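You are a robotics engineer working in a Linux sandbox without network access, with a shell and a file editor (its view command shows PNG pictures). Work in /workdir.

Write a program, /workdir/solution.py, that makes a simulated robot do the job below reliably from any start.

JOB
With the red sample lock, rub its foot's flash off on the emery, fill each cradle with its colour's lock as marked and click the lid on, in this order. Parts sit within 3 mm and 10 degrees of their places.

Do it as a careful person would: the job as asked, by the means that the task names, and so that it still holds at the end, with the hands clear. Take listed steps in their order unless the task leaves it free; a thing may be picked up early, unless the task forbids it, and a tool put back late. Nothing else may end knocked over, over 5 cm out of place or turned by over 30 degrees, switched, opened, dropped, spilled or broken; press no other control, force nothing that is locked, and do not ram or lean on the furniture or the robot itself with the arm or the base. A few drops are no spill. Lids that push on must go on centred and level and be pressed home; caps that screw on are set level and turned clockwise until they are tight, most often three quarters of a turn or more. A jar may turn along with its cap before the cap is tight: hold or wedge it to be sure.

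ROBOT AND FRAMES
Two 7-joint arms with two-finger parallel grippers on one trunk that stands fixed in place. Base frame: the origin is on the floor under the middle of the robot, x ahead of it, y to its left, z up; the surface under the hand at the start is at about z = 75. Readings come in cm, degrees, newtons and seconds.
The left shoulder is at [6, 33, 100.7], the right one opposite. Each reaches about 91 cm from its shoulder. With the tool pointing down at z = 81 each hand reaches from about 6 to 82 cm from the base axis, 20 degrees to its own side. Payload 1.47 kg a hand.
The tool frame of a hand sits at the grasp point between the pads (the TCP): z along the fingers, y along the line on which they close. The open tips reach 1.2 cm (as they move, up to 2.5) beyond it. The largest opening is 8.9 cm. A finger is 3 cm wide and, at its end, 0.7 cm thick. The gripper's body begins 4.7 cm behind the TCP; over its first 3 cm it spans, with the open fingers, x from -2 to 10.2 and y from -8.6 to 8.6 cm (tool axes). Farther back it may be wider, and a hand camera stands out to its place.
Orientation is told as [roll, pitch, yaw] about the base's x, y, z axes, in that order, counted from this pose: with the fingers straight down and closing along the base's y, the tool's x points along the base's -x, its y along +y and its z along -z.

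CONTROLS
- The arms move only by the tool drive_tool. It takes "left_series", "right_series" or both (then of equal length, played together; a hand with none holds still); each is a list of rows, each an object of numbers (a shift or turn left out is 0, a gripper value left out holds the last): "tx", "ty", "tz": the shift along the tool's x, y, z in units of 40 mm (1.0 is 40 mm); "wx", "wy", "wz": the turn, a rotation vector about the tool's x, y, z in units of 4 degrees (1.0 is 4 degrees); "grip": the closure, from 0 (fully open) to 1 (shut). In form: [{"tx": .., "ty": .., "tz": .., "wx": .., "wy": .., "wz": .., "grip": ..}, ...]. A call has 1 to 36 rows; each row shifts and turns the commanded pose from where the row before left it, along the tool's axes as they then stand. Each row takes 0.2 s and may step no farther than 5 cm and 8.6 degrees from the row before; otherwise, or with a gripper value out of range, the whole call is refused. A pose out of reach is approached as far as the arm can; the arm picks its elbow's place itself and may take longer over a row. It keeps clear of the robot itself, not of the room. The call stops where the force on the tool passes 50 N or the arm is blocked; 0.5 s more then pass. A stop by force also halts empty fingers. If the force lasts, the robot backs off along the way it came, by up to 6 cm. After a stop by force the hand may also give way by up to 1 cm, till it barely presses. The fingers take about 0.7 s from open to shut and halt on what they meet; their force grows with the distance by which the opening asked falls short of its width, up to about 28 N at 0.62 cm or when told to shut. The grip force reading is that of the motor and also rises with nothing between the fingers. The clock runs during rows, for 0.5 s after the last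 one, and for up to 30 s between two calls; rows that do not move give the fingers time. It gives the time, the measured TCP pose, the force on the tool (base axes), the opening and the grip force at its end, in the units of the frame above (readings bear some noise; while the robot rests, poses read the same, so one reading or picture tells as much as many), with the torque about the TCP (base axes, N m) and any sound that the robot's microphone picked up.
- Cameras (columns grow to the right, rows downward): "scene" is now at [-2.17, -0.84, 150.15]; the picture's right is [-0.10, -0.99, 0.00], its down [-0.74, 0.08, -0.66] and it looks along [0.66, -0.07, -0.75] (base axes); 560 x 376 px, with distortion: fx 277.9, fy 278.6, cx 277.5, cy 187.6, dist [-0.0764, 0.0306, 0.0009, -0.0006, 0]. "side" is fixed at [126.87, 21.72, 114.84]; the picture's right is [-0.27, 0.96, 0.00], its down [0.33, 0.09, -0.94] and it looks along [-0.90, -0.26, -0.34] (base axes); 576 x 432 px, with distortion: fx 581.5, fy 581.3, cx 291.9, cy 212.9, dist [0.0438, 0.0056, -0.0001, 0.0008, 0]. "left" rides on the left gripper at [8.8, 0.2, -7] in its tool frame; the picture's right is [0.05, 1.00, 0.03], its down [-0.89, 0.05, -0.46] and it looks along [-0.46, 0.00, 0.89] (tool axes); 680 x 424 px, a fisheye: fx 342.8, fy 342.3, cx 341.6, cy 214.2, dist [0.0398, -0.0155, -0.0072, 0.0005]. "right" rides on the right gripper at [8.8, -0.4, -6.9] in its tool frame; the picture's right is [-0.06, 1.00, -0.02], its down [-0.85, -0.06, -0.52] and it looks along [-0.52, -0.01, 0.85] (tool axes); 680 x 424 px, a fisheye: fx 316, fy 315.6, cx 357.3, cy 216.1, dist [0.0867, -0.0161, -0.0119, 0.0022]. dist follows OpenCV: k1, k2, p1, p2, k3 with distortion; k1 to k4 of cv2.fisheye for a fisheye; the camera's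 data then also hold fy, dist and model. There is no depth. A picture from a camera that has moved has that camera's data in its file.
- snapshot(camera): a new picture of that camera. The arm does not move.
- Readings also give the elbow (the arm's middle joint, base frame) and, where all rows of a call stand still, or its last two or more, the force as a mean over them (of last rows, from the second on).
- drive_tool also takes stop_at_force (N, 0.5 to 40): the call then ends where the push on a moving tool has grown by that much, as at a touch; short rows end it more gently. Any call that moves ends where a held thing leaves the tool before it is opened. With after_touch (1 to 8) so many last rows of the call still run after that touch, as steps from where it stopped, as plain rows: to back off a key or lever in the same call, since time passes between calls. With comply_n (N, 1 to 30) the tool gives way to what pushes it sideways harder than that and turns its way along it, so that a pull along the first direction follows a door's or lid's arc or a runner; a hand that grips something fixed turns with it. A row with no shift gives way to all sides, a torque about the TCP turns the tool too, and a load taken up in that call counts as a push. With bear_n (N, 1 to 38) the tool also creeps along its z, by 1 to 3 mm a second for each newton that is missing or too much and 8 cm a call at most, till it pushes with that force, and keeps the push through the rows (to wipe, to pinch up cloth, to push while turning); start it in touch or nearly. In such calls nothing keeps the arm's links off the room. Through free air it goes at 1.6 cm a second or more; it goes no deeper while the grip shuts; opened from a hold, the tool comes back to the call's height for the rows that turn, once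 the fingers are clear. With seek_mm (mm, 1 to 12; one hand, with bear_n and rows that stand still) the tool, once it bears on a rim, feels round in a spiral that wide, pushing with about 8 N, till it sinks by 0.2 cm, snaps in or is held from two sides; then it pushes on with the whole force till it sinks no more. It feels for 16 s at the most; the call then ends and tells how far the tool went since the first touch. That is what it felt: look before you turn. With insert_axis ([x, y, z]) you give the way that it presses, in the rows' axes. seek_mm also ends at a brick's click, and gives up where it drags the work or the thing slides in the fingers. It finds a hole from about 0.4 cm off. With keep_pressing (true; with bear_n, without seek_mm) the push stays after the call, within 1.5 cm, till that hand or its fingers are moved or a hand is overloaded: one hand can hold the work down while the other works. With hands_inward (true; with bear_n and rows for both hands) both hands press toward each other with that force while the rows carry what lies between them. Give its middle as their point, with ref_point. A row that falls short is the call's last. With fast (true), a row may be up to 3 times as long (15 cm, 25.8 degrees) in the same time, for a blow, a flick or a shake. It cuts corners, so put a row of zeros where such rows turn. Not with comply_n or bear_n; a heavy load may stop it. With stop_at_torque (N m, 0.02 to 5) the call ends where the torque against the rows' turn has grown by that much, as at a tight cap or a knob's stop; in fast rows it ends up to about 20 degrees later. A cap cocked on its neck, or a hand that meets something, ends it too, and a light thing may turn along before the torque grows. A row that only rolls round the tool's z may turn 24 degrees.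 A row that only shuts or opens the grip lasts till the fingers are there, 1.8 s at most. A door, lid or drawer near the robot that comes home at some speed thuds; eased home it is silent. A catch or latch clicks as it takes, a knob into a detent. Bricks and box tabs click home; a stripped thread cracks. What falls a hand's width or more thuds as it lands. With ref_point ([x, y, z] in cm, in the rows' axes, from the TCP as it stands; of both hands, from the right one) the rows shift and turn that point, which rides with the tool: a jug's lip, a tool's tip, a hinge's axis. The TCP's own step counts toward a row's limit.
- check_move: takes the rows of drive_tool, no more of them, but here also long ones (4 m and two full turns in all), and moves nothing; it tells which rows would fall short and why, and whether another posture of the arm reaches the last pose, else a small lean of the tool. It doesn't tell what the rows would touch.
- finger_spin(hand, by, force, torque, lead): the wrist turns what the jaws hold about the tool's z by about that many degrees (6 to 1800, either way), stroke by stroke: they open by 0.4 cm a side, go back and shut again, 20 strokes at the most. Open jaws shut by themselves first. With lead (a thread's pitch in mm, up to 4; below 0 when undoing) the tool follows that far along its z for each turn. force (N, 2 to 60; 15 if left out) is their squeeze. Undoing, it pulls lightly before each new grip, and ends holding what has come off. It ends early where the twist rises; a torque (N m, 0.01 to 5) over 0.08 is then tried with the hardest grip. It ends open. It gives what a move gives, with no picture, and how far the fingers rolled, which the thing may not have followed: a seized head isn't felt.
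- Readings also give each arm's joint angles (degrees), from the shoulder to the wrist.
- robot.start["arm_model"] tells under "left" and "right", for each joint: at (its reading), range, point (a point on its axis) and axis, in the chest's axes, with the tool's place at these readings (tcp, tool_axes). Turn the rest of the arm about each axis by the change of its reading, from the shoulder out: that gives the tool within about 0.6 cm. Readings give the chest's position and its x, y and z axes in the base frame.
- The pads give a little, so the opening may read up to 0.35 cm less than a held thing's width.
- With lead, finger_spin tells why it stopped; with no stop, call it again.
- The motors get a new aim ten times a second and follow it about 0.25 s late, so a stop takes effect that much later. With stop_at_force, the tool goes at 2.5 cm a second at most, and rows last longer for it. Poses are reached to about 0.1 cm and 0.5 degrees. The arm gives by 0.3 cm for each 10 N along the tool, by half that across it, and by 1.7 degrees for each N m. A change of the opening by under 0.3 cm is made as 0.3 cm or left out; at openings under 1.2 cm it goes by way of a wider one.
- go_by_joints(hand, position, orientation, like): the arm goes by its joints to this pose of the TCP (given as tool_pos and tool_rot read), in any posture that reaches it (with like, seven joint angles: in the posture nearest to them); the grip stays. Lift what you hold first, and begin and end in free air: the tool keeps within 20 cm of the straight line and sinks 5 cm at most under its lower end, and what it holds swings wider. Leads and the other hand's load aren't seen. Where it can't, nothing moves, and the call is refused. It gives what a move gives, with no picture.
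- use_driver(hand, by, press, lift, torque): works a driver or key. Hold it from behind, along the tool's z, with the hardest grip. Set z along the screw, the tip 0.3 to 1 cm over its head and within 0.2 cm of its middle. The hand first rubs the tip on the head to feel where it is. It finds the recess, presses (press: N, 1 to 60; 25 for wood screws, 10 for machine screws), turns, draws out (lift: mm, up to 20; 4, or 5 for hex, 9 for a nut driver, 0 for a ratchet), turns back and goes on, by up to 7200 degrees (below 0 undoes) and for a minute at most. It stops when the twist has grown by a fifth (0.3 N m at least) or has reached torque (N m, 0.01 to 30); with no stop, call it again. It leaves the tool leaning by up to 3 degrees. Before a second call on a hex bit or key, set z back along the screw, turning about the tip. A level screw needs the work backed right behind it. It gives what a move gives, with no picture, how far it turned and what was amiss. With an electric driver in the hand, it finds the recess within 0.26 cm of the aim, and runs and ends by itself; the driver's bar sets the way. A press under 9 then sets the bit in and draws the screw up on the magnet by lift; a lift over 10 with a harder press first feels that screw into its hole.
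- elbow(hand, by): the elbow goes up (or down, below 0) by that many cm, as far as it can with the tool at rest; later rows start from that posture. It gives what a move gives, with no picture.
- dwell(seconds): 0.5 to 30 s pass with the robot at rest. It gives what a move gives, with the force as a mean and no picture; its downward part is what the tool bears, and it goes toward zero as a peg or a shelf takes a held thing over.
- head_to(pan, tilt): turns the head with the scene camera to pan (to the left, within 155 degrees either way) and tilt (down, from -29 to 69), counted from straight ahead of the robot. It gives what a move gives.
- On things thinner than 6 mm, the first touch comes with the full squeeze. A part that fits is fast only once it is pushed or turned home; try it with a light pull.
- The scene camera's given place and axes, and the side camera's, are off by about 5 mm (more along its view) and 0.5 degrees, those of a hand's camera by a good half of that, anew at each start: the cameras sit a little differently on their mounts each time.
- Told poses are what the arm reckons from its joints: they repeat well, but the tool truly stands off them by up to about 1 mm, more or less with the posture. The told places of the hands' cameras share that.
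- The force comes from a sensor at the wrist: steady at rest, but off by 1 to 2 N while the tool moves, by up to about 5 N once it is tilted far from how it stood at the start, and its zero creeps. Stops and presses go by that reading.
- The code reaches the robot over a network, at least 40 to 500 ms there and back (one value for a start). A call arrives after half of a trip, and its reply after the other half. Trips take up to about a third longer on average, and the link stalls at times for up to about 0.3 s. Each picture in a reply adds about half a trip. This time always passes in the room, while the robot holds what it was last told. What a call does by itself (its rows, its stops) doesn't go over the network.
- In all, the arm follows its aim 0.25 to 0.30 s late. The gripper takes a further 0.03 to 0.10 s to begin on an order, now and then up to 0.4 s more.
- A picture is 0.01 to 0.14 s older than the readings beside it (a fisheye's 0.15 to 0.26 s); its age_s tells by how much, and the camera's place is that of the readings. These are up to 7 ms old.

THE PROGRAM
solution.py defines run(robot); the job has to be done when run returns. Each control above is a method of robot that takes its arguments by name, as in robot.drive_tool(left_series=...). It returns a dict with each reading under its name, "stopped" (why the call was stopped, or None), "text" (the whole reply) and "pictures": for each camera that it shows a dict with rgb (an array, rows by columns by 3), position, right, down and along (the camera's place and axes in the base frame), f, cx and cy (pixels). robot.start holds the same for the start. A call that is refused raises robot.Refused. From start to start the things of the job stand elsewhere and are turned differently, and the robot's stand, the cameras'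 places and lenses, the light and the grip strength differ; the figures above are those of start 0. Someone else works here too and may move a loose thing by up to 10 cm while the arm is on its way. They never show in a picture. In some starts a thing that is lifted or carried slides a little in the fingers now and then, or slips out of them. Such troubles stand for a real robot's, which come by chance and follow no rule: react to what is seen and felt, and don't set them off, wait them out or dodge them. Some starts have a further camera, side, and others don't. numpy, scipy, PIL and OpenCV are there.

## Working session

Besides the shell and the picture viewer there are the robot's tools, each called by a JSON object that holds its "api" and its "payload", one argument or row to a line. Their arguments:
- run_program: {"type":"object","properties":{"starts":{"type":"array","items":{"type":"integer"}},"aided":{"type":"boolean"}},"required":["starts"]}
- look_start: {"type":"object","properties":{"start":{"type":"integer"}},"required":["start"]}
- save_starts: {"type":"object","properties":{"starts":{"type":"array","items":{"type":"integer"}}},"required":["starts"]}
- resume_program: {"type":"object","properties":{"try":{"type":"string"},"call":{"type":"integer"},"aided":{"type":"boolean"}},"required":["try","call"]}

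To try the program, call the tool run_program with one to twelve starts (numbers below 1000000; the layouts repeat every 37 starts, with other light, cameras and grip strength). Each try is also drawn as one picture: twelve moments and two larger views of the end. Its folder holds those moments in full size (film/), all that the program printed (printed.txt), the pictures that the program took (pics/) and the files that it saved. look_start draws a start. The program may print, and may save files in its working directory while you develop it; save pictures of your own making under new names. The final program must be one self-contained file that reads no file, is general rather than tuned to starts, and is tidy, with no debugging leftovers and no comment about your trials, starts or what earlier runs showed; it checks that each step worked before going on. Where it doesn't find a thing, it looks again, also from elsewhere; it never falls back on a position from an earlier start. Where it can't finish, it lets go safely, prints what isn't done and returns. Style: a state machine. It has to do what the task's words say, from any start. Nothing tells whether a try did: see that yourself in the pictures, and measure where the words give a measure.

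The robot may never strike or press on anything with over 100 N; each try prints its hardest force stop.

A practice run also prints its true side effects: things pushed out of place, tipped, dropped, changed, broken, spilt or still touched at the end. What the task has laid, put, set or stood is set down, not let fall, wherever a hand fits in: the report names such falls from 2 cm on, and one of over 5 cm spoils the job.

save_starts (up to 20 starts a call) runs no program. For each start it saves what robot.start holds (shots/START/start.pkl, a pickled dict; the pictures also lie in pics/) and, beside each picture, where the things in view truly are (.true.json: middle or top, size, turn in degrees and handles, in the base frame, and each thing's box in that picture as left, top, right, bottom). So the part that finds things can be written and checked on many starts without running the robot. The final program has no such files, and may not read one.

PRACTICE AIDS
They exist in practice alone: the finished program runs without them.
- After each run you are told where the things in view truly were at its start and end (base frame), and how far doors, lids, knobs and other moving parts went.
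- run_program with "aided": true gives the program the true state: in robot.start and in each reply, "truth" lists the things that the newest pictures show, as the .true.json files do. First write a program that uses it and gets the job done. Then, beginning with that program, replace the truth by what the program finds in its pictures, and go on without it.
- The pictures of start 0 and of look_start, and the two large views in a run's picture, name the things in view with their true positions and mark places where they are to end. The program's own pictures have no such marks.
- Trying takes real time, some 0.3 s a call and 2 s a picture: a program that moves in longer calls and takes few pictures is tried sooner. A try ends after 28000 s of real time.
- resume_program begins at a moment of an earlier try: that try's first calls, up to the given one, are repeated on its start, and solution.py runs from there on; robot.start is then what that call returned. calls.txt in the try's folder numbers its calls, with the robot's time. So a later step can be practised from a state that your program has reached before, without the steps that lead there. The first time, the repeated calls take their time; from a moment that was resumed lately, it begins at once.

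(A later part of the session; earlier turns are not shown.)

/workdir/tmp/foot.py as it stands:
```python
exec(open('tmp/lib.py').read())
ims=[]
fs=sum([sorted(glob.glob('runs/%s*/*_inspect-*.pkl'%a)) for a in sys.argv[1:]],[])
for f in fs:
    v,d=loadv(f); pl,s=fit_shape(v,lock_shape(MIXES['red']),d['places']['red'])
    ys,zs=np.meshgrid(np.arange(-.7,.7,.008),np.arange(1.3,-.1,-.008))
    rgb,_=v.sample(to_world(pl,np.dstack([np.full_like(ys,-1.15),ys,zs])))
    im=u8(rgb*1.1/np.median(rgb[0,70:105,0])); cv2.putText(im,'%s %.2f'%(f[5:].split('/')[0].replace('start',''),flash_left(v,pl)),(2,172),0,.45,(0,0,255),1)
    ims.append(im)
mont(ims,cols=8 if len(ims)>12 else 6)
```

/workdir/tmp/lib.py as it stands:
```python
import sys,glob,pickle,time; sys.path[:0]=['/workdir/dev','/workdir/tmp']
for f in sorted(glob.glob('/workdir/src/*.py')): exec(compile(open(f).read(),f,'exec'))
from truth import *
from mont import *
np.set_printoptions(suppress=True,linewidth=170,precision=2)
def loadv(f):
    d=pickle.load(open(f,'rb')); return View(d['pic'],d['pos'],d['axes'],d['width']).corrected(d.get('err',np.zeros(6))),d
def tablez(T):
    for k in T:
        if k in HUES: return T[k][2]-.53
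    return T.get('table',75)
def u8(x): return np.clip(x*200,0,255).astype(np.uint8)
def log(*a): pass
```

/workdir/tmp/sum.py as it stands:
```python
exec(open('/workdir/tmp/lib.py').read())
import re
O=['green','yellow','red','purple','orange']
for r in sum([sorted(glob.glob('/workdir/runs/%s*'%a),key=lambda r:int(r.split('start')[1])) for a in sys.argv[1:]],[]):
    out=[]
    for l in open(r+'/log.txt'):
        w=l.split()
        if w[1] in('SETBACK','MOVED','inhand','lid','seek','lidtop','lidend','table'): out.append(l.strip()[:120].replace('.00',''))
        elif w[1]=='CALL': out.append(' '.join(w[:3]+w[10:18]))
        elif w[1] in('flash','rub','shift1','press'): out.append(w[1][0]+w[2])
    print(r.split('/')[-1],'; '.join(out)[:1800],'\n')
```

```bash
cd /workdir && python3 tmp/sum.py 025 | cut -c1-260 | head -150; python3 tmp/foot.py 025; wc -l src/*.py
```

```text
025_start11 #5 table 74.07 -0.12; r-0.46; f0.28; r-0.32; r-0.41; r-0.51; f0.28; r-0.28; r-0.46; f0.05; r-0.20; r-0.37; r-0.56; f0.06; s-0.01; s-0.05; s-0.01; #48 MOVED red [73.60 24.90 74.60 33 90] [52.90 -1.80 74.60 30 90]; s0.00; #55 MOVED purple [73.20 18.6

025_start13 #8 table 74.50 -0.13; r-0.26; r-0.33; r-0.39; r-0.43; r-0.47; f0.31; r-0.25; r-0.31; r-0.36; r-0.38; r-0.42; r-0.43; r-0.45; r-0.44; r-0.47; f0.04; r-0.21; r-0.28; r-0.33; r-0.35; r-0.36; r-0.40; r-0.43; r-0.43; r-0.47; f0.04; s0.01; s-0.04; s-0.07

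025_start15 #15 table 74.79 -0.11; r-0.02; r-0.04; r-0.05; r-0.07; r-0.09; r-0.08; r-0.10; r-0.14; r-0.15; r-0.16; r-0.17; r-0.17; f0.46; r0.01; r-0.02; r-0.04; r-0.04; r-0.05; r-0.06; r-0.08; r-0.13; r-0.14; r-0.15; r-0.16; r-0.16; f0.36; r-0.06; r-0.07; r-0.

025_start16 #9 table 75.49 -0.15; r-0.06; r-0.11; r-0.18; r-0.22; r-0.23; r-0.24; r-0.24; r-0.24; r-0.24; r-0.24; r-0.25; r-0.25; f0.03; r-0.05; r-0.13; r-0.17; r-0.19; r-0.24; r-0.27; r-0.29; r-0.34; r-0.35; r-0.34; r-0.32; r-0.32; f0.07; s-0.02; s-0.04; s0.0

025_start17 #10 table 74.19 -0.03; r-0.11; r-0.23; r-0.26; r-0.31; r-0.31; r-0.34; r-0.34; r-0.34; r-0.36; r-0.35; r-0.36; r-0.37; f0.06; r-0.14; r-0.32; r-0.35; r-0.35; r-0.35; r-0.35; r-0.38; r-0.39; r-0.41; r-0.42; r-0.43; r-0.43; f0.08; s0.04; s0.01; s-0.0

025_start18 #15 table 75.81 -0.19; r-0.05; r-0.11; r-0.15; r-0.17; r-0.23; r-0.24; r-0.26; r-0.28; r-0.28; r-0.30; r-0.29; r-0.31; f0.05; r-0.05; r-0.12; r-0.18; r-0.21; r-0.24; r-0.24; r-0.27; r-0.29; r-0.28; r-0.30; r-0.31; r-0.32; f0.07; s0.07; s-0.04; s0.0

025_start19 #7 table 74.10 -0.15; r-0.09; r-0.29; r-0.29; r-0.30; r-0.29; r-0.32; r-0.33; r-0.33; r-0.34; r-0.35; r-0.35; r-0.36; f0.03; r-0.08; r-0.13; r-0.15; r-0.17; r-0.18; r-0.21; r-0.24; r-0.25; r-0.27; r-0.24; r-0.27; r-0.31; f0.02; s-0.02; s0.05; s0.01

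025_start20 #6 table 75.68 0.01; r-0.13; r-0.13; r-0.15; r-0.16; r-0.11; r-0.13; r-0.12; r-0.14; r-0.14; r-0.14; r-0.14; r-0.14; f0.08; r-0.07; r-0.16; r-0.20; r-0.25; r-0.30; r-0.31; r-0.33; r-0.32; r-0.33; r-0.32; r-0.33; r-0.31; f0.03; s-0.11; s0.04; s-0.13

025_start21 #17 table 75.36 -0.19; r-0.08; r-0.15; r-0.20; r-0.24; r-0.28; r-0.30; r-0.31; r-0.31; r-0.33; r-0.33; r-0.35; r-0.34; f0.10; r-0.11; r-0.15; r-0.25; r-0.30; r-0.31; r-0.32; r-0.32; r-0.32; r-0.32; r-0.31; r-0.31; r-0.32; f0.11; r-0.08; r-0.13; r-0

025_start22 #9 table 75.08 -0.10; r-0.06; r-0.05; r-0.11; r-0.14; r-0.17; r-0.22; r-0.24; r-0.26; r-0.26; r-0.27; r-0.28; r-0.28; f0.05; r-0.01; r-0.05; r-0.14; r-0.19; r-0.22; r-0.24; r-0.25; r-0.26; r-0.27; r-0.27; r-0.26; r-0.27; f0.06; s0.02; s-0.06; s-0.0

025_start23 #11 table 74.25 -0.13; r-0.34; r-0.52; f0.52; r-0.40; r-0.50; f0.28; r-0.45; r-0.69; f0.39; r-0.37; r-0.50; f0.05; r-0.35; r-0.42; r-0.49; f0.07; s-0.05; s-0.04; s-0.22; #60 MOVED red [73.80 25.10 74.80 50 90] [53.80 -2.40 74.80 30 90]; s-0.14; #67

025_start24 #7 table 75.63 -0.14; #11 MOVED red [70.10 -0.80 76.10 7 90] [52.10 -16.50 76.10 0 90]; r-0.17; r-0.23; r-0.25; r-0.29; r-0.30; r-0.31; r-0.32; r-0.32; r-0.34; r-0.35; r-0.39; r-0.41; f0.08; r-0.17; r-0.23; r-0.27; r-0.31; r-0.32; r-0.33; r-0.36; r

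   96 src/a_geo.py
  248 src/b_view.py
  142 src/c_fit.py
  177 src/d_arm.py
  251 src/e_bench.py
  463 src/f_job.py
 1377 total
```

```bash
cd /workdir && cat src/a_geo.py src/b_view.py
```

```text
"""Rub the flash off the red lock, fill the plinth's cradles and click the lid on.

Lengths are in cm and angles in degrees. A thing's "place" is (x, y, z, yaw): the middle of its
underside and the way its long axis points (a lock's: toward its button).
"""
import copy
import itertools
import math

import cv2
import numpy as np
from scipy import linalg, ndimage
from scipy.optimize import linear_sum_assignment
from scipy.spatial import ConvexHull
from scipy.spatial.transform import Rotation

UP = np.array([0.0, 0.0, 1.0])
TOOL_DOWN = np.diag([-1.0, 1.0, -1.0])
ROUGH_TABLE = 75.0

# Each colour's usual hue, and the mix of R, G and B in which it stands out from a pale ground.
HUES = {'red': 0, 'orange': 23, 'yellow': 52, 'green': 136, 'purple': 256}
MIXES = {'red': (1, -.6, -.4), 'orange': (1, 0, -1), 'yellow': (.5, .5, -1),
         'green': (-.8, 1, -.2), 'purple': (.1, -1, .9)}
DARK = (-.4, -.4, -.4)

SIZES = {'plinth': (16.0, 5.4, 2.6), 'lid': (16.0, 5.4, 2.7), 'emery': (12.0, 7.0, 1.4),
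         **{colour: (2.3, 1.05, 1.05) for colour in HUES}}
LOCK_RADIUS = 0.525
LOCK_DRUMS = ((-1.15, 0.47, LOCK_RADIUS), (0.47, 0.93, 0.39), (0.93, 1.15, 0.49))  # from, to, radius
CRADLE_PITCH, CRADLE_Y = 2.8, 0.6
DECK, SEAT, CRADLE_TOP = 0.92, 1.45, 1.9  # heights over the table
LID_HOME = 0.3  # the height of the lid's rim on the plinth

NARROW, WIDE = 1.9, 7.4  # openings for a lock and for the lid
HOVER = 4.0
SAG = 1.0  # room for the lid to slide down in the fingers
RUB_TILT, RUB_FORCE, STROKE = 73, 6, 2.2


# ---------------------------------------------------------------- geometry

def turn(axis, degrees):
    return Rotation.from_euler(axis, degrees, degrees=True).as_matrix()


def downward(yaw, tilt=0.0):
    """Tool axes with the fingers down; a positive tilt raises the camera's side."""
    return turn('z', yaw) @ TOOL_DOWN @ turn('y', tilt)


def angle_between(axes, other):
    return math.degrees(Rotation.from_matrix(axes.T @ other).magnitude())


def wrap(degrees, period=360):
    return (degrees + period / 2) % period - period / 2


def heading(vector):
    return math.degrees(math.atan2(vector[1], vector[0]))


def to_world(place, points):
    return np.asarray(points, float) @ turn('z', place[3]).T + place[:3]


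def to_local(place, points):
    return (np.asarray(points, float) - place[:3]) @ turn('z', place[3])


def box(xs, ys, zs):
    return np.array(list(itertools.product(xs, ys, zs)), float)


def tip_length(width):
    """How far the fingertips reach beyond the TCP at this opening."""
    return math.sqrt(5.5 ** 2 - (width / 2 - 0.9) ** 2) - 3.004


def fingertips(width):
    return box((-1.5, 0, 1.5), (-width / 2 - 0.7, width / 2 + 0.7), [tip_length(width)])


def footprint(name, place, count=2):
    """A grid of points over the ground that a thing stands on."""
    shares = np.linspace(-0.5, 0.5, count)
    return to_world(place, box(shares, shares, [0]) * SIZES[name])


def gap_to(name, place, points):
    """Level distance of points from a thing's footprint."""
    beyond = np.abs(to_local(place, points)[..., :2]) - np.array(SIZES[name][:2]) / 2
    return np.linalg.norm(np.maximum(beyond, 0), axis=-1)


# ---------------------------------------------------------------- pictures

class View:
    """One picture of a hand's fisheye camera."""

    def __init__(self, picture, tool_pos, tool_axes, width):
        self.rgb = np.asarray(picture['rgb'], np.float32)
        self.origin = np.array(picture['position'], float)
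        self.axes = Rotation.from_matrix(
            np.array([picture['right'], picture['down'], picture['along']], float).T).as_matrix()
        self.focal = np.array([picture['f'], picture['fy']])
        self.centre = np.array([picture['cx'], picture['cy']])
        self.lens = np.r_[picture['dist'][3::-1], 1.0]
        self.tool_pos, self.tool_axes, self.width = tool_pos, tool_axes, width
        self.open = self._open_pixels(width)
        self._balance()

    def _open_pixels(self, width):
        """Where the picture shows the room: inside the lens's circle and off the fingers."""
        mask = np.zeros(self.rgb.shape[:2], np.uint8)
        cv2.circle(mask, tuple(self.centre.astype(int).tolist()), int(1.05 * self.focal[0]), 1, -1)
        mask[:3], mask[-3:], mask[:, :3], mask[:, -3:] = 0, 0, 0, 0
        for side in (-1, 1):
            for ys, zs in (((-0.1, 0.9), (0, tip_length(width) + 0.1)), ((-0.1, 1.5), (-3, tip_length(width) - 1.5)),
                           ((-0.3, 3.5), (-6, tip_length(width) - 4.3))):
                corners = box((-1.6, 0, 1.7), side * (width / 2 + np.array(ys)), np.linspace(*zs, 3))
                pixels = self.project(corners @ self.tool_axes.T + self.tool_pos)
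                cv2.fillConvexPoly(mask, cv2.convexHull(pixels.round().astype(np.int32)), 0)
        return cv2.erode(mask, np.ones((9, 9), np.uint8))

    def _balance(self):
        """Scale the colours so that the pale cloth reads about (1, 1, 1) whatever the light."""
        pixels = self.rgb[self.open > 0][::7]
        pale = pixels[pixels.mean(1) >= np.percentile(pixels.mean(1), 35)]
        unclipped = pale[pale.max(1) < 250]
        cast = np.median(unclipped if len(unclipped) > 0.1 * len(pale) else pale, axis=0) + 1
        white = cast / cast.mean() * (np.percentile(pale.mean(1), 60) + 1)
        self.rgb = np.minimum(self.rgb / white, 255 / white.max()).astype(np.float32)

    def corrected(self, error):
        """This view with the camera shifted and turned along its own axes."""
        view = copy.copy(self)
        view.origin = self.origin + self.axes @ error[:3]
        view.axes = self.axes @ Rotation.from_rotvec(np.radians(error[3:])).as_matrix()
        return view

    def from_tool(self):
        """This view in the tool's frame, the fingers included."""
        view = copy.copy(self)
        view.origin, view.axes = (self.origin - self.tool_pos) @ self.tool_axes, self.tool_axes.T @ self.axes
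        view.open = np.pad(np.ones_like(self.open)[4:-4, 4:-4], 4)
        return view

    def project(self, points):
        local = (np.asarray(points, float) - self.origin) @ self.axes
        radius = np.hypot(local[..., 0], local[..., 1]) + 1e-12
        angle = np.minimum(np.arctan2(radius, local[..., 2]), 1.4)
        scale = angle * np.polyval(self.lens, angle * angle) / radius
        return local[..., :2] * scale[..., None] * self.focal + self.centre

    def shows(self, pixels):
        return ndimage.map_coordinates(self.open, [pixels[..., 1], pixels[..., 0]], order=0) > 0

    def sample(self, points):
        """The colours at a grid of points in the room, and which of them are in view."""
        pixels = self.project(points).astype(np.float32)
        return cv2.remap(self.rgb, pixels, None, cv2.INTER_LINEAR), self.shows(pixels)


class Plan:
    """A view laid out on a level plane, as if seen from above: rows along y, columns along x."""

    def __init__(self, view, z, cells):
        height = view.origin[2] - z
        middle = view.origin[:2] + view.axes[:2, 2] * height * 0.7
        self.cell = 3.2 * height / cells
        self.corner, self.z = middle - self.cell * cells / 2, z
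        steps = np.arange(cells) * self.cell
        xs, ys = np.meshgrid(self.corner[0] + steps, self.corner[1] + steps)
        self.rgb, self.seen = view.sample(np.dstack([xs, ys, np.full_like(xs, z)]))

    def point(self, column, row):
        return np.r_[self.corner + self.cell * np.array([column, row]), self.z]


def colour_patches(view, z):
    """The vivid patches about as big as a lock or a cradle, as (hue, place, length, width)."""
    plan = Plan(view, z, 720)
    hue, saturation, value = cv2.split(cv2.cvtColor(cv2.GaussianBlur(plan.rgb, (0, 0), 1), cv2.COLOR_RGB2HSV))
    vivid = (saturation > np.where(np.abs(hue - 200) < 110, 0.28, 0.38)) & (saturation * value > 0.1) & plan.seen
    seam = np.zeros_like(vivid)
    for axis in (0, 1):
        seam |= (np.abs(wrap(np.roll(hue, 2, axis) - np.roll(hue, -2, axis))) > 16) \
            & np.roll(vivid, 2, axis) & np.roll(vivid, -2, axis)
    labels, _ = ndimage.label(ndimage.binary_opening(ndimage.binary_fill_holes(vivid & ~seam)))
    patches = []
    for label, window in enumerate(ndimage.find_objects(labels), 1):
        inside = labels[window] == label
        if 0.7 < inside.sum() * plan.cell ** 2 < 10:
            cells = np.argwhere(inside)[:, ::-1] + [window[1].start, window[0].start]
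            spread, axes = np.linalg.eigh(np.cov(cells.T))
            width, length = np.sqrt(12 * np.abs(spread)) * plan.cell
            place = np.r_[plan.point(*cells.mean(0)), heading(axes[:, 1])]
            mean = plan.rgb[window][inside].mean(0)[None, None]
            patches.append((float(cv2.cvtColor(mean, cv2.COLOR_RGB2HSV)[0, 0, 0]), place, length, width))
    return patches


def lettering(view, place):
    """How much fine print there is along the plinth's -y side."""
    xs, ys = np.meshgrid(np.arange(-5, 5, 0.05), np.arange(-1.9, -1.3, 0.05))
    rgb, seen = view.sample(to_world(place, np.dstack([xs, ys, np.full_like(xs, DECK)])))
    line = rgb.max(2).mean(0)
    fine = ndimage.gaussian_filter1d(line, 1) - ndimage.gaussian_filter1d(line, 4)
    return np.median(np.abs(fine) * seen.all(0) * (np.ptp(rgb, axis=2).max(0) < 0.25))


def spot_plinth(view, table):
    """Both ways to read the row of cradles, as (the plinth's place, the colours along its +x)."""
    cradles = [(hue, place[:2]) for hue, place, length, width in colour_patches(view, table + 1.5)
               if 2.4 < length < 5 and 1.0 < width < 3]
    readings = []
    for (_, first), (_, last) in itertools.permutations(cradles, 2):
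        hues = [hue for spot in np.linspace(first, last, 5) for hue, middle in cradles
                if np.linalg.norm(middle - spot) < 0.7]
        if len(hues) == 5 and abs(np.linalg.norm(last - first) / (4 * CRADLE_PITCH) - 1) < 0.15:
            _, matches = linear_sum_assignment(wrap(np.subtract.outer(hues, list(HUES.values()))) ** 2)
            place = np.r_[(first + last) / 2, table, heading(last - first)]
            place[:3] = to_world(place, [0, -CRADLE_Y, 0])
            readings.append((place, [list(HUES)[match] for match in matches]))
    return readings


def spot_locks(view, table):
    """The hues and rough places (either way round) of what looks like a coloured lock lying free."""
    ring = 2.2 * turn('z', np.arange(0, 360, 15)[:, None])[:, :, 0]
    locks = []
    for hue, place, length, width in colour_patches(view, table + LOCK_RADIUS):
        around, seen = view.sample((place[:3] + ring)[None])
        free = (seen & (around.min(2) > 0.35) & (np.ptp(around, axis=2) < 0.25)).mean() > 0.5
        steep = np.linalg.norm((place[:3] - view.origin)[:2]) < 1.3 * (view.origin[2] - table)
        if 1.6 < length < 3.3 and 0.7 < width < 1.7 and free and steep:
            locks.append((hue, place - [0, 0, LOCK_RADIUS, 0]))
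    return locks


def spot_block(view, table, name):
    """The place of the lid or the emery, a dark block with four straight edges, and how sure that is."""
    length, width, height = SIZES[name]
    plan = Plan(view, table, int(13 * (view.origin[2] - table)))
    size, cell = len(plan.rgb), plan.cell
    shade = np.log(np.clip(cv2.GaussianBlur(plan.rgb, (0, 0), 0.8), 0.15, 1.2))
    level, cool = shade.mean(2), shade[..., 1:].mean(2) - shade[..., 0]
    grey = (np.ptp(shade, axis=2) < 0.55) & (level > -1.6)
    if name == 'lid':
        filling = np.clip((cool - np.median(cool[plan.seen & grey & (level > -0.3)])) / 0.05, 0, 1)
        darkness = 2 * cool - level
    else:
        filling = np.clip((-level - 0.1) / 0.15, 0, 1) * (shade[..., 2] - shade[..., 0] < 0.02)
        darkness = -level
    layers = np.dstack([darkness, filling * grey, plan.seen]).astype(np.float32)
    eye = (view.origin[:2] - plan.corner) / cell
    grow = (view.origin[2] - table) / (view.origin[2] - table - height)
    best, place = 0, None
    halves = np.array([length, width]) / 2 / cell
    for yaw in range(0, 180, 4):
        spin = turn('z', yaw)[:2, :2]
        start = size / 2 - spin @ [size / 2, size / 2]
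        foot, top = (cv2.warpAffine(layers, np.c_[spin * scale, eye + (start - eye) * scale], (size, size),
                                    flags=cv2.INTER_LINEAR | cv2.WARP_INVERSE_MAP) for scale in (1, grow))
        sides = []
        for axis in (0, 1):
            strip = (1, int(1.8 * halves[1])) if axis == 0 else (int(1.8 * halves[0]), 1)
            ahead = np.indices((size, size))[1 - axis] - ((eye - start) @ spin)[axis]
            for sign in (-1, 1):
                edges = []
                for layer in (foot, top):
                    step = np.roll(layer[..., 0], sign, 1 - axis) - np.roll(layer[..., 0], -sign, 1 - axis)
                    edge = cv2.blur(np.where(layer[..., 2] > 0.99, np.clip(step / 0.15, 0, 1), 0.3), strip)
                    edges.append(np.roll(edge, -sign * round(halves[axis]), 1 - axis))
                sides.append(np.where((sign * ahead < -halves[axis]) & (name == 'lid'), *edges))
        inside = cv2.blur(np.where(top[..., 2] > 0.99, top[..., 1], 0.3), tuple((1.7 * halves).astype(int).tolist()))
        scores = inside * (np.min(sides, axis=0) + np.mean(sides, axis=0)) / 2
        _, score, _, peak = cv2.minMaxLoc(0.8 * scores + 0.2 * cv2.GaussianBlur(scores, (0, 0), 1.5))
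        if score > best:
            best, place = score, np.r_[plan.point(*(start + spin @ peak)), yaw]
    return place, best


def necking(view, place):
    """How much slimmer a lock is ahead of its middle than behind: positive if its button is ahead."""
    xs, ys = np.meshgrid([-0.75, -0.65, -0.55, 0.55, 0.65, 0.75], np.arange(-0.8, 0.81, 0.02))
    rgb, _ = view.sample(to_world(place, np.dstack([xs, ys, np.full_like(xs, LOCK_RADIUS)])))
    saturation = np.ptp(rgb, axis=2) / (rgb.max(2) + 0.02)
    ground, body = np.median(saturation[np.abs(ys) > 0.7]), np.median(saturation[np.abs(ys) < 0.3])
    widths = np.clip(2 * (saturation - ground) / max(body - ground, 0.05) - 0.5, 0, 1)
    widths = np.where(np.abs(ys) < 0.25, 1, widths).sum(0) * 0.02
    return widths[:3].mean() - widths[3:].mean()


def held_shift(view, colour, offset, axes):
    """How far ahead of its place in this grasp a lock sits, by where its colour ends."""
    view, shifts, edges = view.from_tool(), np.arange(-1, 1.01, 0.02), 0
    eye = axes @ view.origin + offset
    for end, radius in (LOCK_DRUMS[0][::2], LOCK_DRUMS[2][1:]):
        xs, ys = np.meshgrid(end + shifts, (-0.2, 0, 0.2))
        zs = LOCK_RADIUS - np.sign((eye[0] - xs) * end) * (radius - 0.03 - ys ** 2)
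        rgb = view.sample((np.dstack([xs, ys, zs]) - offset) @ axes)[0].mean(0)
        tint = np.clip(rgb @ MIXES[colour] / (rgb.max(1) + 0.08), 0, 0.45)
        edges += np.maximum(-np.sign(end) * ndimage.gaussian_filter1d(tint, 6, order=1, mode='nearest'), 0)
    shift = shifts[edges.argmax()]
    return shift - np.clip(0.4 * shift, -0.1, 0.1)  # a small reading is partly noise


def find_neck(view, place):
    """How plainly a lock's neck shows near this place in a cradle, and how far ahead of it the lock
    lies. The pockets beside the neck are darker than the barrel, the button's head and the neck."""
    xs, ys = np.meshgrid(np.arange(-0.6, 1.85, 0.03), np.arange(-0.69, 0.7, 0.03))
    rgb, seen = view.sample(to_world(place, np.dstack([xs, ys, np.full_like(xs, LOCK_RADIUS)])))
    shade = np.log(rgb.max(2) + 0.1) * seen.all()
    finds = []
    for ahead, aside in itertools.product(np.linspace(-0.7, 0.7, 29), (-0.12, -0.06, 0, 0.06, 0.12)):
        x, y = xs - ahead, ys - aside
        barrel, neck, head = (np.abs(x - middle) < half for middle, half in ((0.3, 0.12), (0.69, 0.16), (1.04, 0.07)))
        sides = [np.abs(y - side) < 0.08 for side in (-0.44, 0.44)]
        depths = [min(shade[zone].mean() for zone in (barrel & side, head & side, neck & (np.abs(y) < 0.2)))
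                  - shade[neck & side].mean() for side in sides]
        finds.append((np.mean(depths), ahead))
    return max(finds)


def flash_left(view, place):
    """How far the flash's pale nub and ring stand out on the red lock's foot, seen from behind."""
    foot = LOCK_DRUMS[0][0]
    arc = turn('x', np.arange(-60, 61, 6)[:, None])[:, :, 2]
    over_rim = np.arange(-0.25, 0.21, 0.025)
    rim = arc[:, None] * (LOCK_RADIUS + np.minimum(over_rim, 0))[:, None]
    rim[..., 0] = foot + np.maximum(over_rim, 0)
    ys, zs = np.meshgrid(np.arange(-0.3, 0.31, 0.025), np.arange(-0.2, 0.21, 0.025))
    ridges = []
    for points in (rim, np.dstack([np.full_like(ys, foot), ys, zs])):
        rgb, _ = view.sample(to_world(place, points + UP * LOCK_RADIUS))
        pale = ndimage.gaussian_filter(rgb[..., 1], 1) / np.median(rgb[:, -1, 0])
        valleys = np.maximum(np.minimum.accumulate(pale, 1), np.minimum.accumulate(pale[:, ::-1], 1)[:, ::-1])
        ridges.append(np.percentile((pale - valleys).max(1), 75))
    return max(ridges)
```

View /workdir/tmp/m.png

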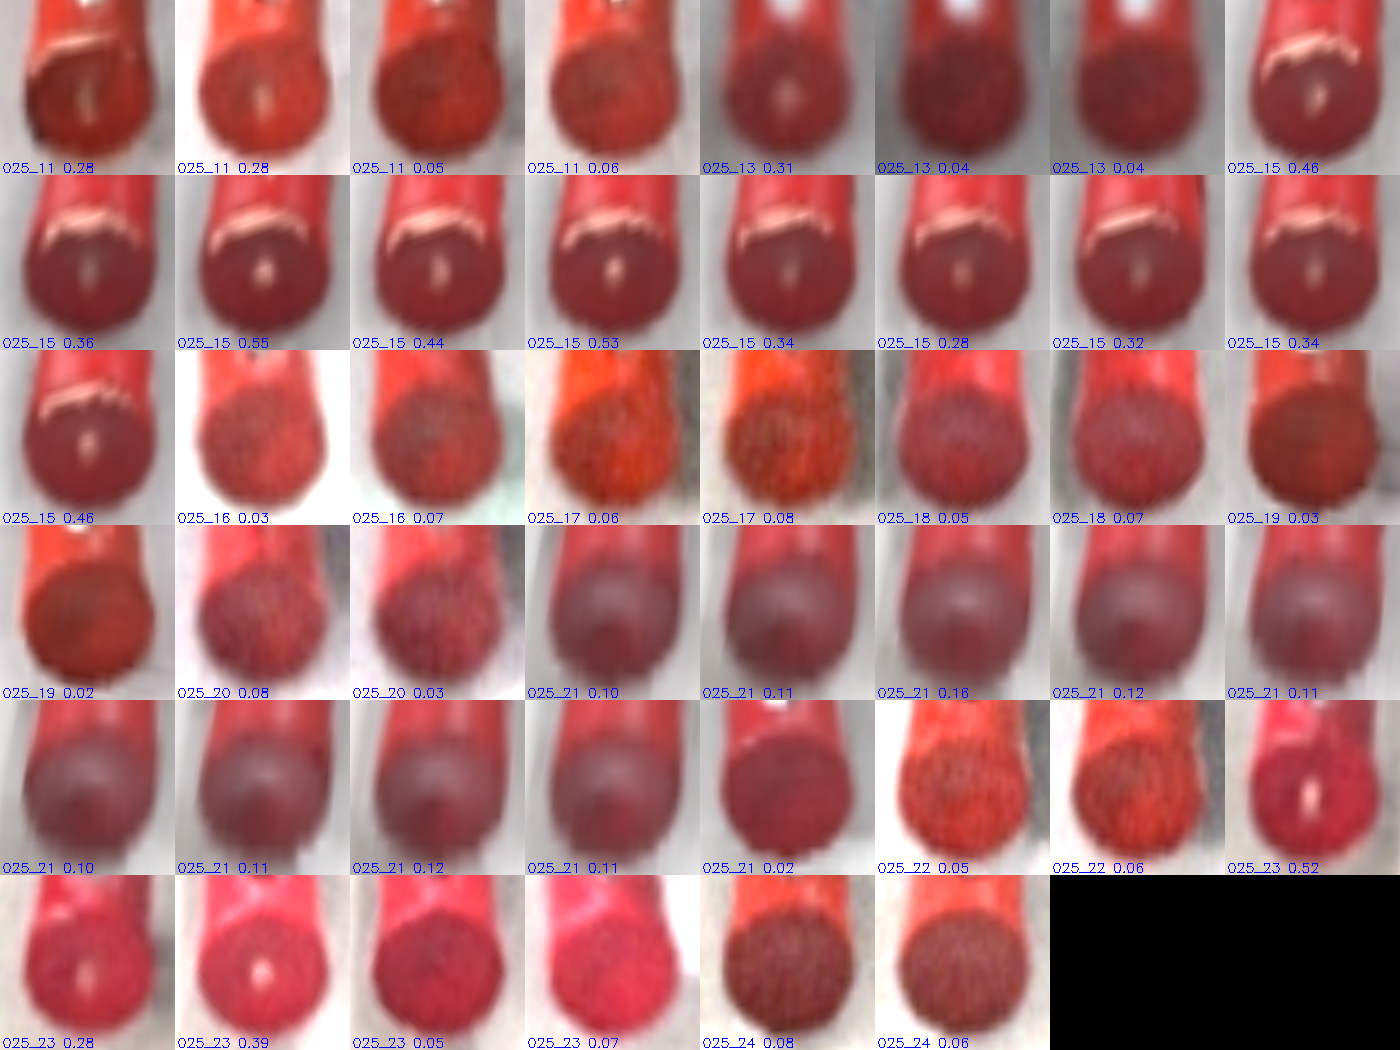

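```bash
cd /workdir && cat src/f_job.py
```

```text
# ---------------------------------------------------------------- the job

class Job(Bench):
    """The state machine. Each state is a method that returns the next state."""

    def __init__(self, robot):
        super().__init__(robot)
        self.robot = robot
        self.order = None  # the cradles' colours along the plinth's +x
        self.hues = dict(HUES)
        self.origin = None  # where the held thing was taken from
        self.rubs, self.clean_looks = 0, 0
        self.filled = []
        self.laid = {}  # for each thing put on the plinth: the arm, the origin, its place and the grasp
        self.step = self.prepare  # the state to go back to after a setback

    # ------------------------------------------------------------ finding things

    def calibrate(self):
        """Find how the working hand's camera sits, from its pictures of the fingers over the cloth."""
        arm, yaws, fits = self.arm, [None, 90, -90, 180, 45, -45], []
        while not arm.calibrated:
            views = [self.look_at(self.centre[None], 16, yaw=yaws.pop(0))]
            arm.open_to(8.89)
            views.append(arm.look())
            arm.open_to(NARROW)
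            fits.append(fit_camera(views))
            error, support = max(fits, key=lambda fit: fit[1])
            log('calib', arm.side, *fits[-1])
            if support > 0.5 or not yaws:
                arm.camera_error, arm.calibrated = error * (support > 0.25), True

    def wide_looks(self, middle):
        """Pictures from high up: turning over one spot first, then all round it."""
        area = box((-8, 8), (-8, 8), [0]) + middle
        for yaw in (None, 90, -90, 180):
            yield self.look_at(area, 28, yaw=yaw)
        for bearing in (90, -90, 180, 135, -135, 0, 45, -45):
            yield self.look_at(area + turn('z', bearing) @ [15, 0, 0], 35)

    def loose_locks(self, view):
        plinth = self.places['plinth']
        return [(hue, place) for hue, place in spot_locks(view, self.table)
                if 0 < gap_to('plinth', plinth, place[:3]) < 30]

    def spot(self, view, name, guess):
        """A thing's rough place in this view, or None."""
        if name == 'plinth':
            readings = [reading for reading in spot_plinth(view, self.table) if self.order in (None, reading[1])]
            return readings[0][0] if readings else None
        if name in HUES:
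            loose = [colour for colour in HUES if colour not in self.filled]
            alike = [place for hue, place in self.loose_locks(view) if abs(wrap(hue - self.hues[name])) < 25
                     and name == min(loose, key=lambda colour: abs(wrap(hue - self.hues[colour])))]
            return min(alike, key=lambda place: np.linalg.norm(place[:3] - guess), default=None)
        place, score = spot_block(view, self.table, name)
        log('block', name, place, score)
        return place if score > 0.6 else None

    def shape_of(self, name):
        if name == 'plinth':
            return plinth_shape(self.order, self.filled)
        if name in HUES:
            return lock_shape(MIXES[name])
        return lid_shape() if name == 'lid' else emery_shape()

    def refine(self, view, name, rough):
        """A thing's exact place in a close view, or None if its outline isn't there."""
        if name in HUES:
            place, support = fit_lock(view, name, rough)
            log('lock', name, place, support, necking(view, place))
            return place if support > 0.36 and 0.09 < necking(view, place) < 0.45 else None
        if self.order is None:
            return rough
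        place, support = fit_shape(view, self.shape_of(name), rough, (14, 8, 5, 3, 2), name == 'plinth')
        log('fit', name, place, support)
        return place if support > 0.35 else None

    def locate(self, name):
        """Find a thing anew from close by, looking round from farther off while it isn't there."""
        guess = self.places.get(name, self.places.get('plinth', self.centre))[:3]
        wide, yaws = self.wide_looks(guess), itertools.cycle((None, None, 90, -90, 180, 45, -135))
        for _ in range(20):
            before = self.places.get(name)
            if before is None:
                view = next(wide, None)
                if view is None:
                    break
            else:
                points = footprint(name, before, 5)
                points += np.sign(points - before[:3]) * 0.8 + UP * SIZES[name][2] / 2
                view = self.look_at(points, 12 if name in HUES or name == 'plinth' and self.order else 20, yaw=next(yaws))
            found = self.spot(view, name, guess)
            settled = found is not None and before is not None and np.linalg.norm((found - before)[:2]) < 2.5
            if settled:
                found = self.refine(view, name, found)
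            self.places.pop(name, None)
            if found is not None:
                self.places[name] = found
                if settled:
                    return view
        raise Setback(f'the {name} is not to be seen')

    def read_plinth(self):
        """Read the cradles' colours and the marked side, and take the table's height from the plinth."""
        view = self.locate('plinth')
        (other, _), (place, order) = sorted(spot_plinth(view, self.table), key=lambda row: lettering(view, row[0]))[-2:]
        marked = lettering(view, place) > 2 * lettering(view, other)
        log('letters', lettering(view, place), lettering(view, other), order)
        place, support = fit_shape(view, plinth_shape(order, []), place, (14, 8, 5, 3, 2), True)
        if not marked or support < 0.4:
            self.look_at(place[None, :3], 20, yaw=heading(self.arm.axes[:, 1]))
            raise Setback("the plinth's marks can't be read")
        self.places['plinth'], self.order, self.table = place, order, place[2]

    def find_locks(self):
        """Look round until five locks are seen, and tell their colours from each other."""
        seen = []
        for view in self.wide_looks((self.centre + self.places['plinth'][:3]) / 2):
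            seen += [(hue, place) for hue, place in self.loose_locks(view)
                     if all(np.linalg.norm((place - other)[:2]) > 1.5 for _, other in seen)]
            for name in {'emery', 'lid'} - set(self.places):
                found = self.spot(view, name, None)
                if found is not None:
                    self.places[name] = found
            misses = wrap(np.subtract.outer(list(HUES.values()), [hue for hue, _ in seen]))
            colours, matches = linear_sum_assignment(misses ** 2)
            if (np.abs(misses[colours, matches]) < (16, 16, 20, 35, 35)[:len(colours)]).sum() == len(HUES):
                for colour, match in zip(HUES, matches):
                    self.hues[colour], self.places[colour] = seen[match]
                log('hues', list(self.hues.values()), len(seen))
                return
        raise Setback('not all locks are to be seen')

    # ------------------------------------------------------------ handling

    def refit(self, view, name):
        """In a view from just over a thing, make sure that it is still there and refine its place."""
        before = self.places[name]
        place, support = fit_shape(view, self.shape_of(name), before, free_height=name == 'plinth')
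        log('second', name, place - before, support)
        if support < 0.3 or np.linalg.norm((place - before)[:3]) > 0.8:
            raise Setback(f'the {name} is no longer where it was')
        self.places[name] = place
        return place

    def take(self, name, goal_costs):
        """Take a thing so that it can be brought to its goal, shifting it first if need be."""
        for _ in range(3):
            self.locate(name)
            arm, grasp, stopover = self.route(name, goal_costs)
            log('route', name, arm.side, grasp, stopover)
            offset, axes, _ = (column[grasp] for column in grasps_for(name))
            self.use(arm)
            self.calibrate()
            self.hover(name, self.places[name], offset, axes)
            self.origin = self.refit(arm.look(), name)
            self.grip(name, self.origin, offset, axes)
            arm.rise(HOVER)
            self.check_hold()
            if stopover is None:
                return grasp
            self.set_down(stopover)
        raise Setback(f'no good grasp of the {name}')

    def leave_on_plinth(self):
        self.laid[self.held[0]] = self.arm, self.origin, self.held_place(), *self.held[1:]
        self.let_go()

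    def take_back(self, name):
        """Grip a thing that does not sit right as it was left, so that it can be put on anew."""
        arm, self.origin, place, *grasp = self.laid[name]
        self.use(arm)
        self.hover(name, place, *grasp)
        if name in HUES:  # so narrow, the fingertips land on the cradle's walls
            place = self.cradle(name) + [0, 0, 0.35, 0]
            arm.open_to(1.35)
        self.grip(name, place, *grasp)
        self.filled = [colour for colour in self.filled if colour != name]
        raise Setback(f'the {name} did not sit right')

    def rub_pose(self, arm):
        """The best pose with the red lock's foot on the emery, the stroke that fits there, and the cost."""
        offset, axes, _ = (column[0] for column in grasps_for('red'))
        foot = axes.T @ ([LOCK_DRUMS[0][0], 0, LOCK_RADIUS] - offset)
        emery = self.places['emery']
        spots = box(np.linspace(-4.2, 4.2, 5), np.linspace(-1.7, 1.7, 3), range(0, 360, 8))
        axes = turn('z', spots[:, 2:]) @ downward(0, RUB_TILT)
        spots[:, 2] = SIZES['emery'][2] + 0.1
        ways = np.abs(axes[..., 1] @ turn('z', emery[3]))[:, :2] + 1e-6
        leeway = np.array(SIZES['emery'][:2]) / 2 - 0.8 - np.abs(spots[:, :2])
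        strokes = np.minimum((leeway / ways).min(1), STROKE)
        positions = to_world(emery, spots) - axes @ foot
        costs = self.rate(arm, positions, axes, 1.05, 0.2, ('red',))[0]
        costs += (STROKE - strokes) + np.linalg.norm(spots[:, :2], axis=1) / 6
        aside = axes[..., 1] * strokes[:, None]
        for shift in (aside, -aside, UP * 2 - axes[..., 2] * 7):
            costs[~arm.chain.inverse(positions + shift, axes)[1]] = np.inf
        best = costs.argmin()
        return positions[best], axes[best], strokes[best], costs[best]

    def strokes(self, length):
        """Rows to and fro along the tool's y. The hand keeps its bearing to the shoulder, so that
        the wrist stays quiet and the push even."""
        arm = self.arm
        outward = (arm.position - arm.chain.shoulder) * [1, 1, 0]
        swing = math.degrees(np.cross(outward, arm.axes[:, 1])[2] / (outward @ outward))
        count = 4 if length > 1.4 else 2
        step = np.r_[0, 1, 0, arm.axes[2] * swing] * length / count
        return [row_of(step * way) for way in np.repeat((1, -1, -1, 1), count)] * (8 // count)

    def in_cradle(self, colour, view):
        """Whether a lock lies in its cradle; where this view leaves doubt, as seen from right over it."""
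        depth, ahead = find_neck(view, self.cradle(colour))
        log('seated', colour, depth, ahead)
        if depth > 0.2 and abs(ahead) < 0.22:
            return True
        for yaw in (None, *(self.cradle(colour)[3] + np.array([90, -90, 180]))):
            view = self.look_at(footprint(colour, self.cradle(colour)), 12, yaw=yaw)
            self.refit(view, 'plinth')
            depth, ahead = find_neck(view, self.cradle(colour))
            log('seated2', colour, depth, ahead)
            if depth > 0.12 and abs(ahead) < 0.22:
                return True
            if depth > 0.25:  # it rests on the cradle's end wall
                self.take_back(colour)
        return False

    def lid_slide(self, view):
        """How far the held lid has slid along and down in the fingers."""
        expected = self.held_place()
        for sunk in np.arange(0, 1.85, 0.1):
            place, support = fit_shape(view, lid_shape(), expected - [0, 0, sunk, 0], (14, 6, 3, 2))
            if support > 0.33:
                log('inhand', to_local(expected, place[:3]), place[3] - expected[3], support)
                slide = to_local(expected, place[:3]) * [1, 0, 1]
                return slide * (np.abs(slide) > [0.2, 0, 0])
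        raise Setback('the lid has turned in the fingers')

    def feel(self, point, yaw):
        """Touch down on a point with the shut fingertips; gives how high over it they met something."""
        arm = self.arm
        options = list(itertools.product(range(0, 360, 30), (0, 15, -15, 30, 45)))
        axes = np.array([downward(yaw + swing, tilt) for swing, tilt in options])
        positions = np.array([point - each @ [-1.5 * np.sign(tilt), 0, tip_length(0)]
                              for each, (_, tilt) in zip(axes, options)])
        costs, joints = self.rate(arm, positions + UP, axes, 0, 1.5)
        costs += [abs(wrap(swing, 180)) / 30 + abs(tilt) / 20 for swing, tilt in options]
        best = (costs + np.abs(joints - arm.joints).max(1)).argmin()
        if costs[best] == np.inf:
            raise Setback('no pose to touch down from')
        arm.open_to(0)
        self.travel(positions[best] + UP * 2, axes[best])
        arm.touch(2.9)
        return arm.position[2] - positions[best][2]

    # ------------------------------------------------------------ states

    def prepare(self):
        for arm in self.arms.values():
            self.park(arm)
        return self.survey

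    def survey(self):
        self.use(self.arms['left' if self.centre[1] > -25 else 'right'])
        self.calibrate()
        self.read_plinth()
        self.find_locks()
        for name in ('lid', 'emery'):
            if name not in self.places:
                self.locate(name)
        self.worktop = np.vstack([footprint(name, place) for name, place in self.places.items()])
        for place in self.free_places('red')[:1]:
            self.table += self.feel(place[:3], 0)
            log('table', self.table, self.table - place[2])
            self.arm.rise(HOVER)
        for place in self.places.values():
            place[2] = self.table
        return self.rub

    def rub(self):
        self.locate('emery')
        only_first = np.r_[-9, np.full(len(grasps_for('red')[2]) - 1, np.inf)]
        plans = {arm: self.rub_pose(arm) for arm in self.arms.values()}
        self.take('red', lambda arm: only_first + plans[arm][3])
        arm = self.arm
        position, axes, stroke, _ = plans[arm]
        self.travel(position + UP * 2 - axes[:, 2] * 7, axes)
        self.refit(arm.look(), 'emery')
        arm.move(position + UP * 3, axes)
        self.check_hold()
        log('rubq', np.degrees(arm.joints), self.room(arm, arm.joints[None], arm.width).min(), stroke, to_local(self.places['emery'], position))
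        log('shift', held_shift(arm.last_view, *self.held))
        arm.approach(position + UP * 0.8, axes)
        if not arm.touch(1.4, 2):
            raise Setback('the emery is not under the lock')
        log('rubtouch', arm.position - position)
        contact = arm.position[2]
        for _ in range(12):
            arm.bear(self.strokes(stroke), RUB_FORCE)
            log('rub', arm.position[2] - contact, arm.force)
            self.check_hold()
            if arm.position[2] < contact - 0.45:  # the lock has crept back; the fingers would rub next
                break
        arm.rise(3)
        self.rubs += 1
        self.set_down(self.origin)
        return self.inspect

    def inspect(self):
        """Look at the foot. A last trace of flash is hard to see, so a clean foot gets one more rub."""
        self.locate('red')
        place = self.places['red']
        view = self.look_at(footprint('red', place) + UP * LOCK_RADIUS, 12, turn('z', place[3]) @ [0.77, 0, -0.64])
        place, support = fit_shape(view, self.shape_of('red'), place)
        log('flash', flash_left(view, place), support, to_local(place, view.origin))
        self.clean_looks = self.clean_looks + 1 if flash_left(view, place) < 0.1 else 0
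        if self.clean_looks == 2:
            return self.review
        if self.rubs < 10:
            return self.rub
        print("The red lock's foot still shows a pale spot after long rubbing.")
        return self.review

    def review(self):
        """Find the plinth anew, and see which locks do lie in their cradles."""
        view = self.locate('plinth')
        for colour in self.filled:
            if not self.in_cradle(colour, view):
                self.filled.remove(colour)
                raise Setback(f'the {colour} lock is not in its cradle')
        return self.fill if len(self.filled) < len(HUES) else self.cover

    def cradle(self, colour):
        plinth, place = self.places['plinth'], seat(self.order.index(colour))
        return np.r_[to_world(plinth, place[:3]), plinth[3] + place[3]]

    def fill(self):
        colour = min(sorted(set(HUES) - set(self.filled)), key=lambda each: np.linalg.norm(
            self.places.get(each, self.centre)[:3] - self.arm.chain.shoulder))
        _, axes, costs = grasps_for(colour)
        unfit = np.where((np.abs(axes[:, 2, 1]) > 0.01) | (np.arange(len(costs)) == 0), np.inf, 0)
        self.take(colour, lambda arm: self.grasp_costs(arm, colour, self.cradle(colour), 'plinth') + unfit)
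        _, offset, axes = self.held
        goal = self.cradle(colour)
        self.carry(np.r_[to_world(goal, [-1.5 * np.sign(axes[0, 0]), 0, 0]), goal[3]], HOVER - SEAT)
        self.refit(self.arm.look(), 'plinth')
        shift = held_shift(self.arm.last_view, colour, offset, axes)
        log('shift1', shift)
        if abs(shift) > 0.45:
            raise Setback(f'the {colour} lock has slid in the fingers')
        self.held = colour, offset - [shift, 0, 0], axes
        goal = self.cradle(colour)
        height = self.lower(goal, 1.2)
        self.arm.settle(*pose_at(goal + [0, 0, height + 0.1, 0], *self.held[1:]))
        log('placed', colour, height)
        self.arm.look()
        self.leave_on_plinth()
        self.filled.append(colour)
        return self.review

    def cover(self):
        def goals():
            return [self.places['plinth'] + [0, 0, LID_HOME, flip] for flip in (0, 180)]

        def costs(arm):
            return np.array([self.grasp_costs(arm, 'lid', goal, 'plinth') for goal in goals()])

        index = self.take('lid', lambda arm: costs(arm).min(0))
        arm, (_, offset, axes) = self.arm, self.held
        goal = goals()[costs(arm)[:, index].argmin()]
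        self.carry(goal, HOVER + SAG - LID_HOME)
        self.held = 'lid', offset - self.lid_slide(arm.look()), axes
        arm.sounds.clear()
        height = self.lower(goal, 1.8)
        log('lid', height)
        if height > 0.9:
            raise Setback('something is under the lid')
        if height > 0.3:  # it rides on the plinth's rim
            arm.bear([{}] * 4, 4, seek_mm=3)
            log('seek', to_local(goal, self.held_place()[:3]))
        self.leave_on_plinth()
        return self.press

    def press(self):
        """Press the lid home once it lies low and level; else it is lifted off for another try."""
        arm, _, place, *_ = self.laid['lid']
        top = np.r_[place[:2], self.places['plinth'][2] + LID_HOME + SIZES['lid'][2], place[3]]
        heights = []
        for x in (0, -5, 5):
            heights.append(self.feel(to_world(top, [x, 0, 0]), top[3]))
            log('lidtop', heights[-1])
            if abs(heights[-1] - 0.05) > 0.23 + 0.08 * self.setbacks:
                break
            for force in (10, 16, 24, 31, 38):
                arm.bear([{}] * 8, force)
                log('press', force, arm.sounds, arm.force)
                if 'snap' in arm.sounds:
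                    arm.rise(HOVER)
                    return self.finish
            arm.rise(2)
        arm.rise(HOVER)
        self.step = self.cover
        self.take_back('lid')

    def recover(self):
        """Get the hand free and see anew how things stand, then take up the step that failed."""
        if self.arm:
            self.arm.rise(max(self.table + 7 - self.arm.position[2], 1))
            self.free_hand()
            if 'lid' in self.places:
                self.locate('lid')
        return self.review if self.step in (self.fill, self.cover) else self.step

    def free_hand(self):
        """Put the held thing back where it came from or, if that has failed, on a free spot."""
        if self.holding():
            name, *grasp = self.held
            places = self.free_places(name) if self.origin is None else [self.origin]
            self.origin = None
            if not places:
                raise Setback(f'no room for the {name}')
            poses = map(np.array, zip(*(pose_at(place, *grasp) for place in places)))
            self.set_down(places[self.rate(self.arm, *poses, self.arm.width, 0.5)[0].argmin()])
        elif self.held:
            self.places[self.held[0]] = np.r_[self.held_place()[:2], self.table, self.held_place()[3]]
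            self.held = None
        self.arm.open_to(NARROW)

    def give_up(self):
        undone = [] if self.clean_looks else ["rubbing the red lock's flash off"]
        undone += [f'filling the {colour} cradle' for colour in HUES if colour not in self.filled]
        print('Not done:', ', '.join(undone + ['clicking the lid on']))
        return self.finish

    def finish(self):
        if self.holding():
            self.arm.touch(self.held_place()[2] - self.table + 0.3)
            self.let_go()
        if self.arm:
            self.park(self.arm)

    def run(self):
        state, patience = self.prepare, 25
        while state:
            if state != self.recover:
                self.step = state
            try:
                following = state()
                if state not in (self.recover, self.review, self.cover):
                    self.setbacks = 0
                state = following
            except (Setback, self.robot.Refused) as trouble:
                print(f'{state.__name__}: {trouble}')
                log('SETBACK', state.__name__, trouble)
                self.setbacks, patience = self.setbacks + 1, patience - 1
                if state == self.finish:
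                    return
                state = self.recover if self.setbacks < 6 and patience > 0 else self.give_up


def run(robot):
    Job(robot).run()
```

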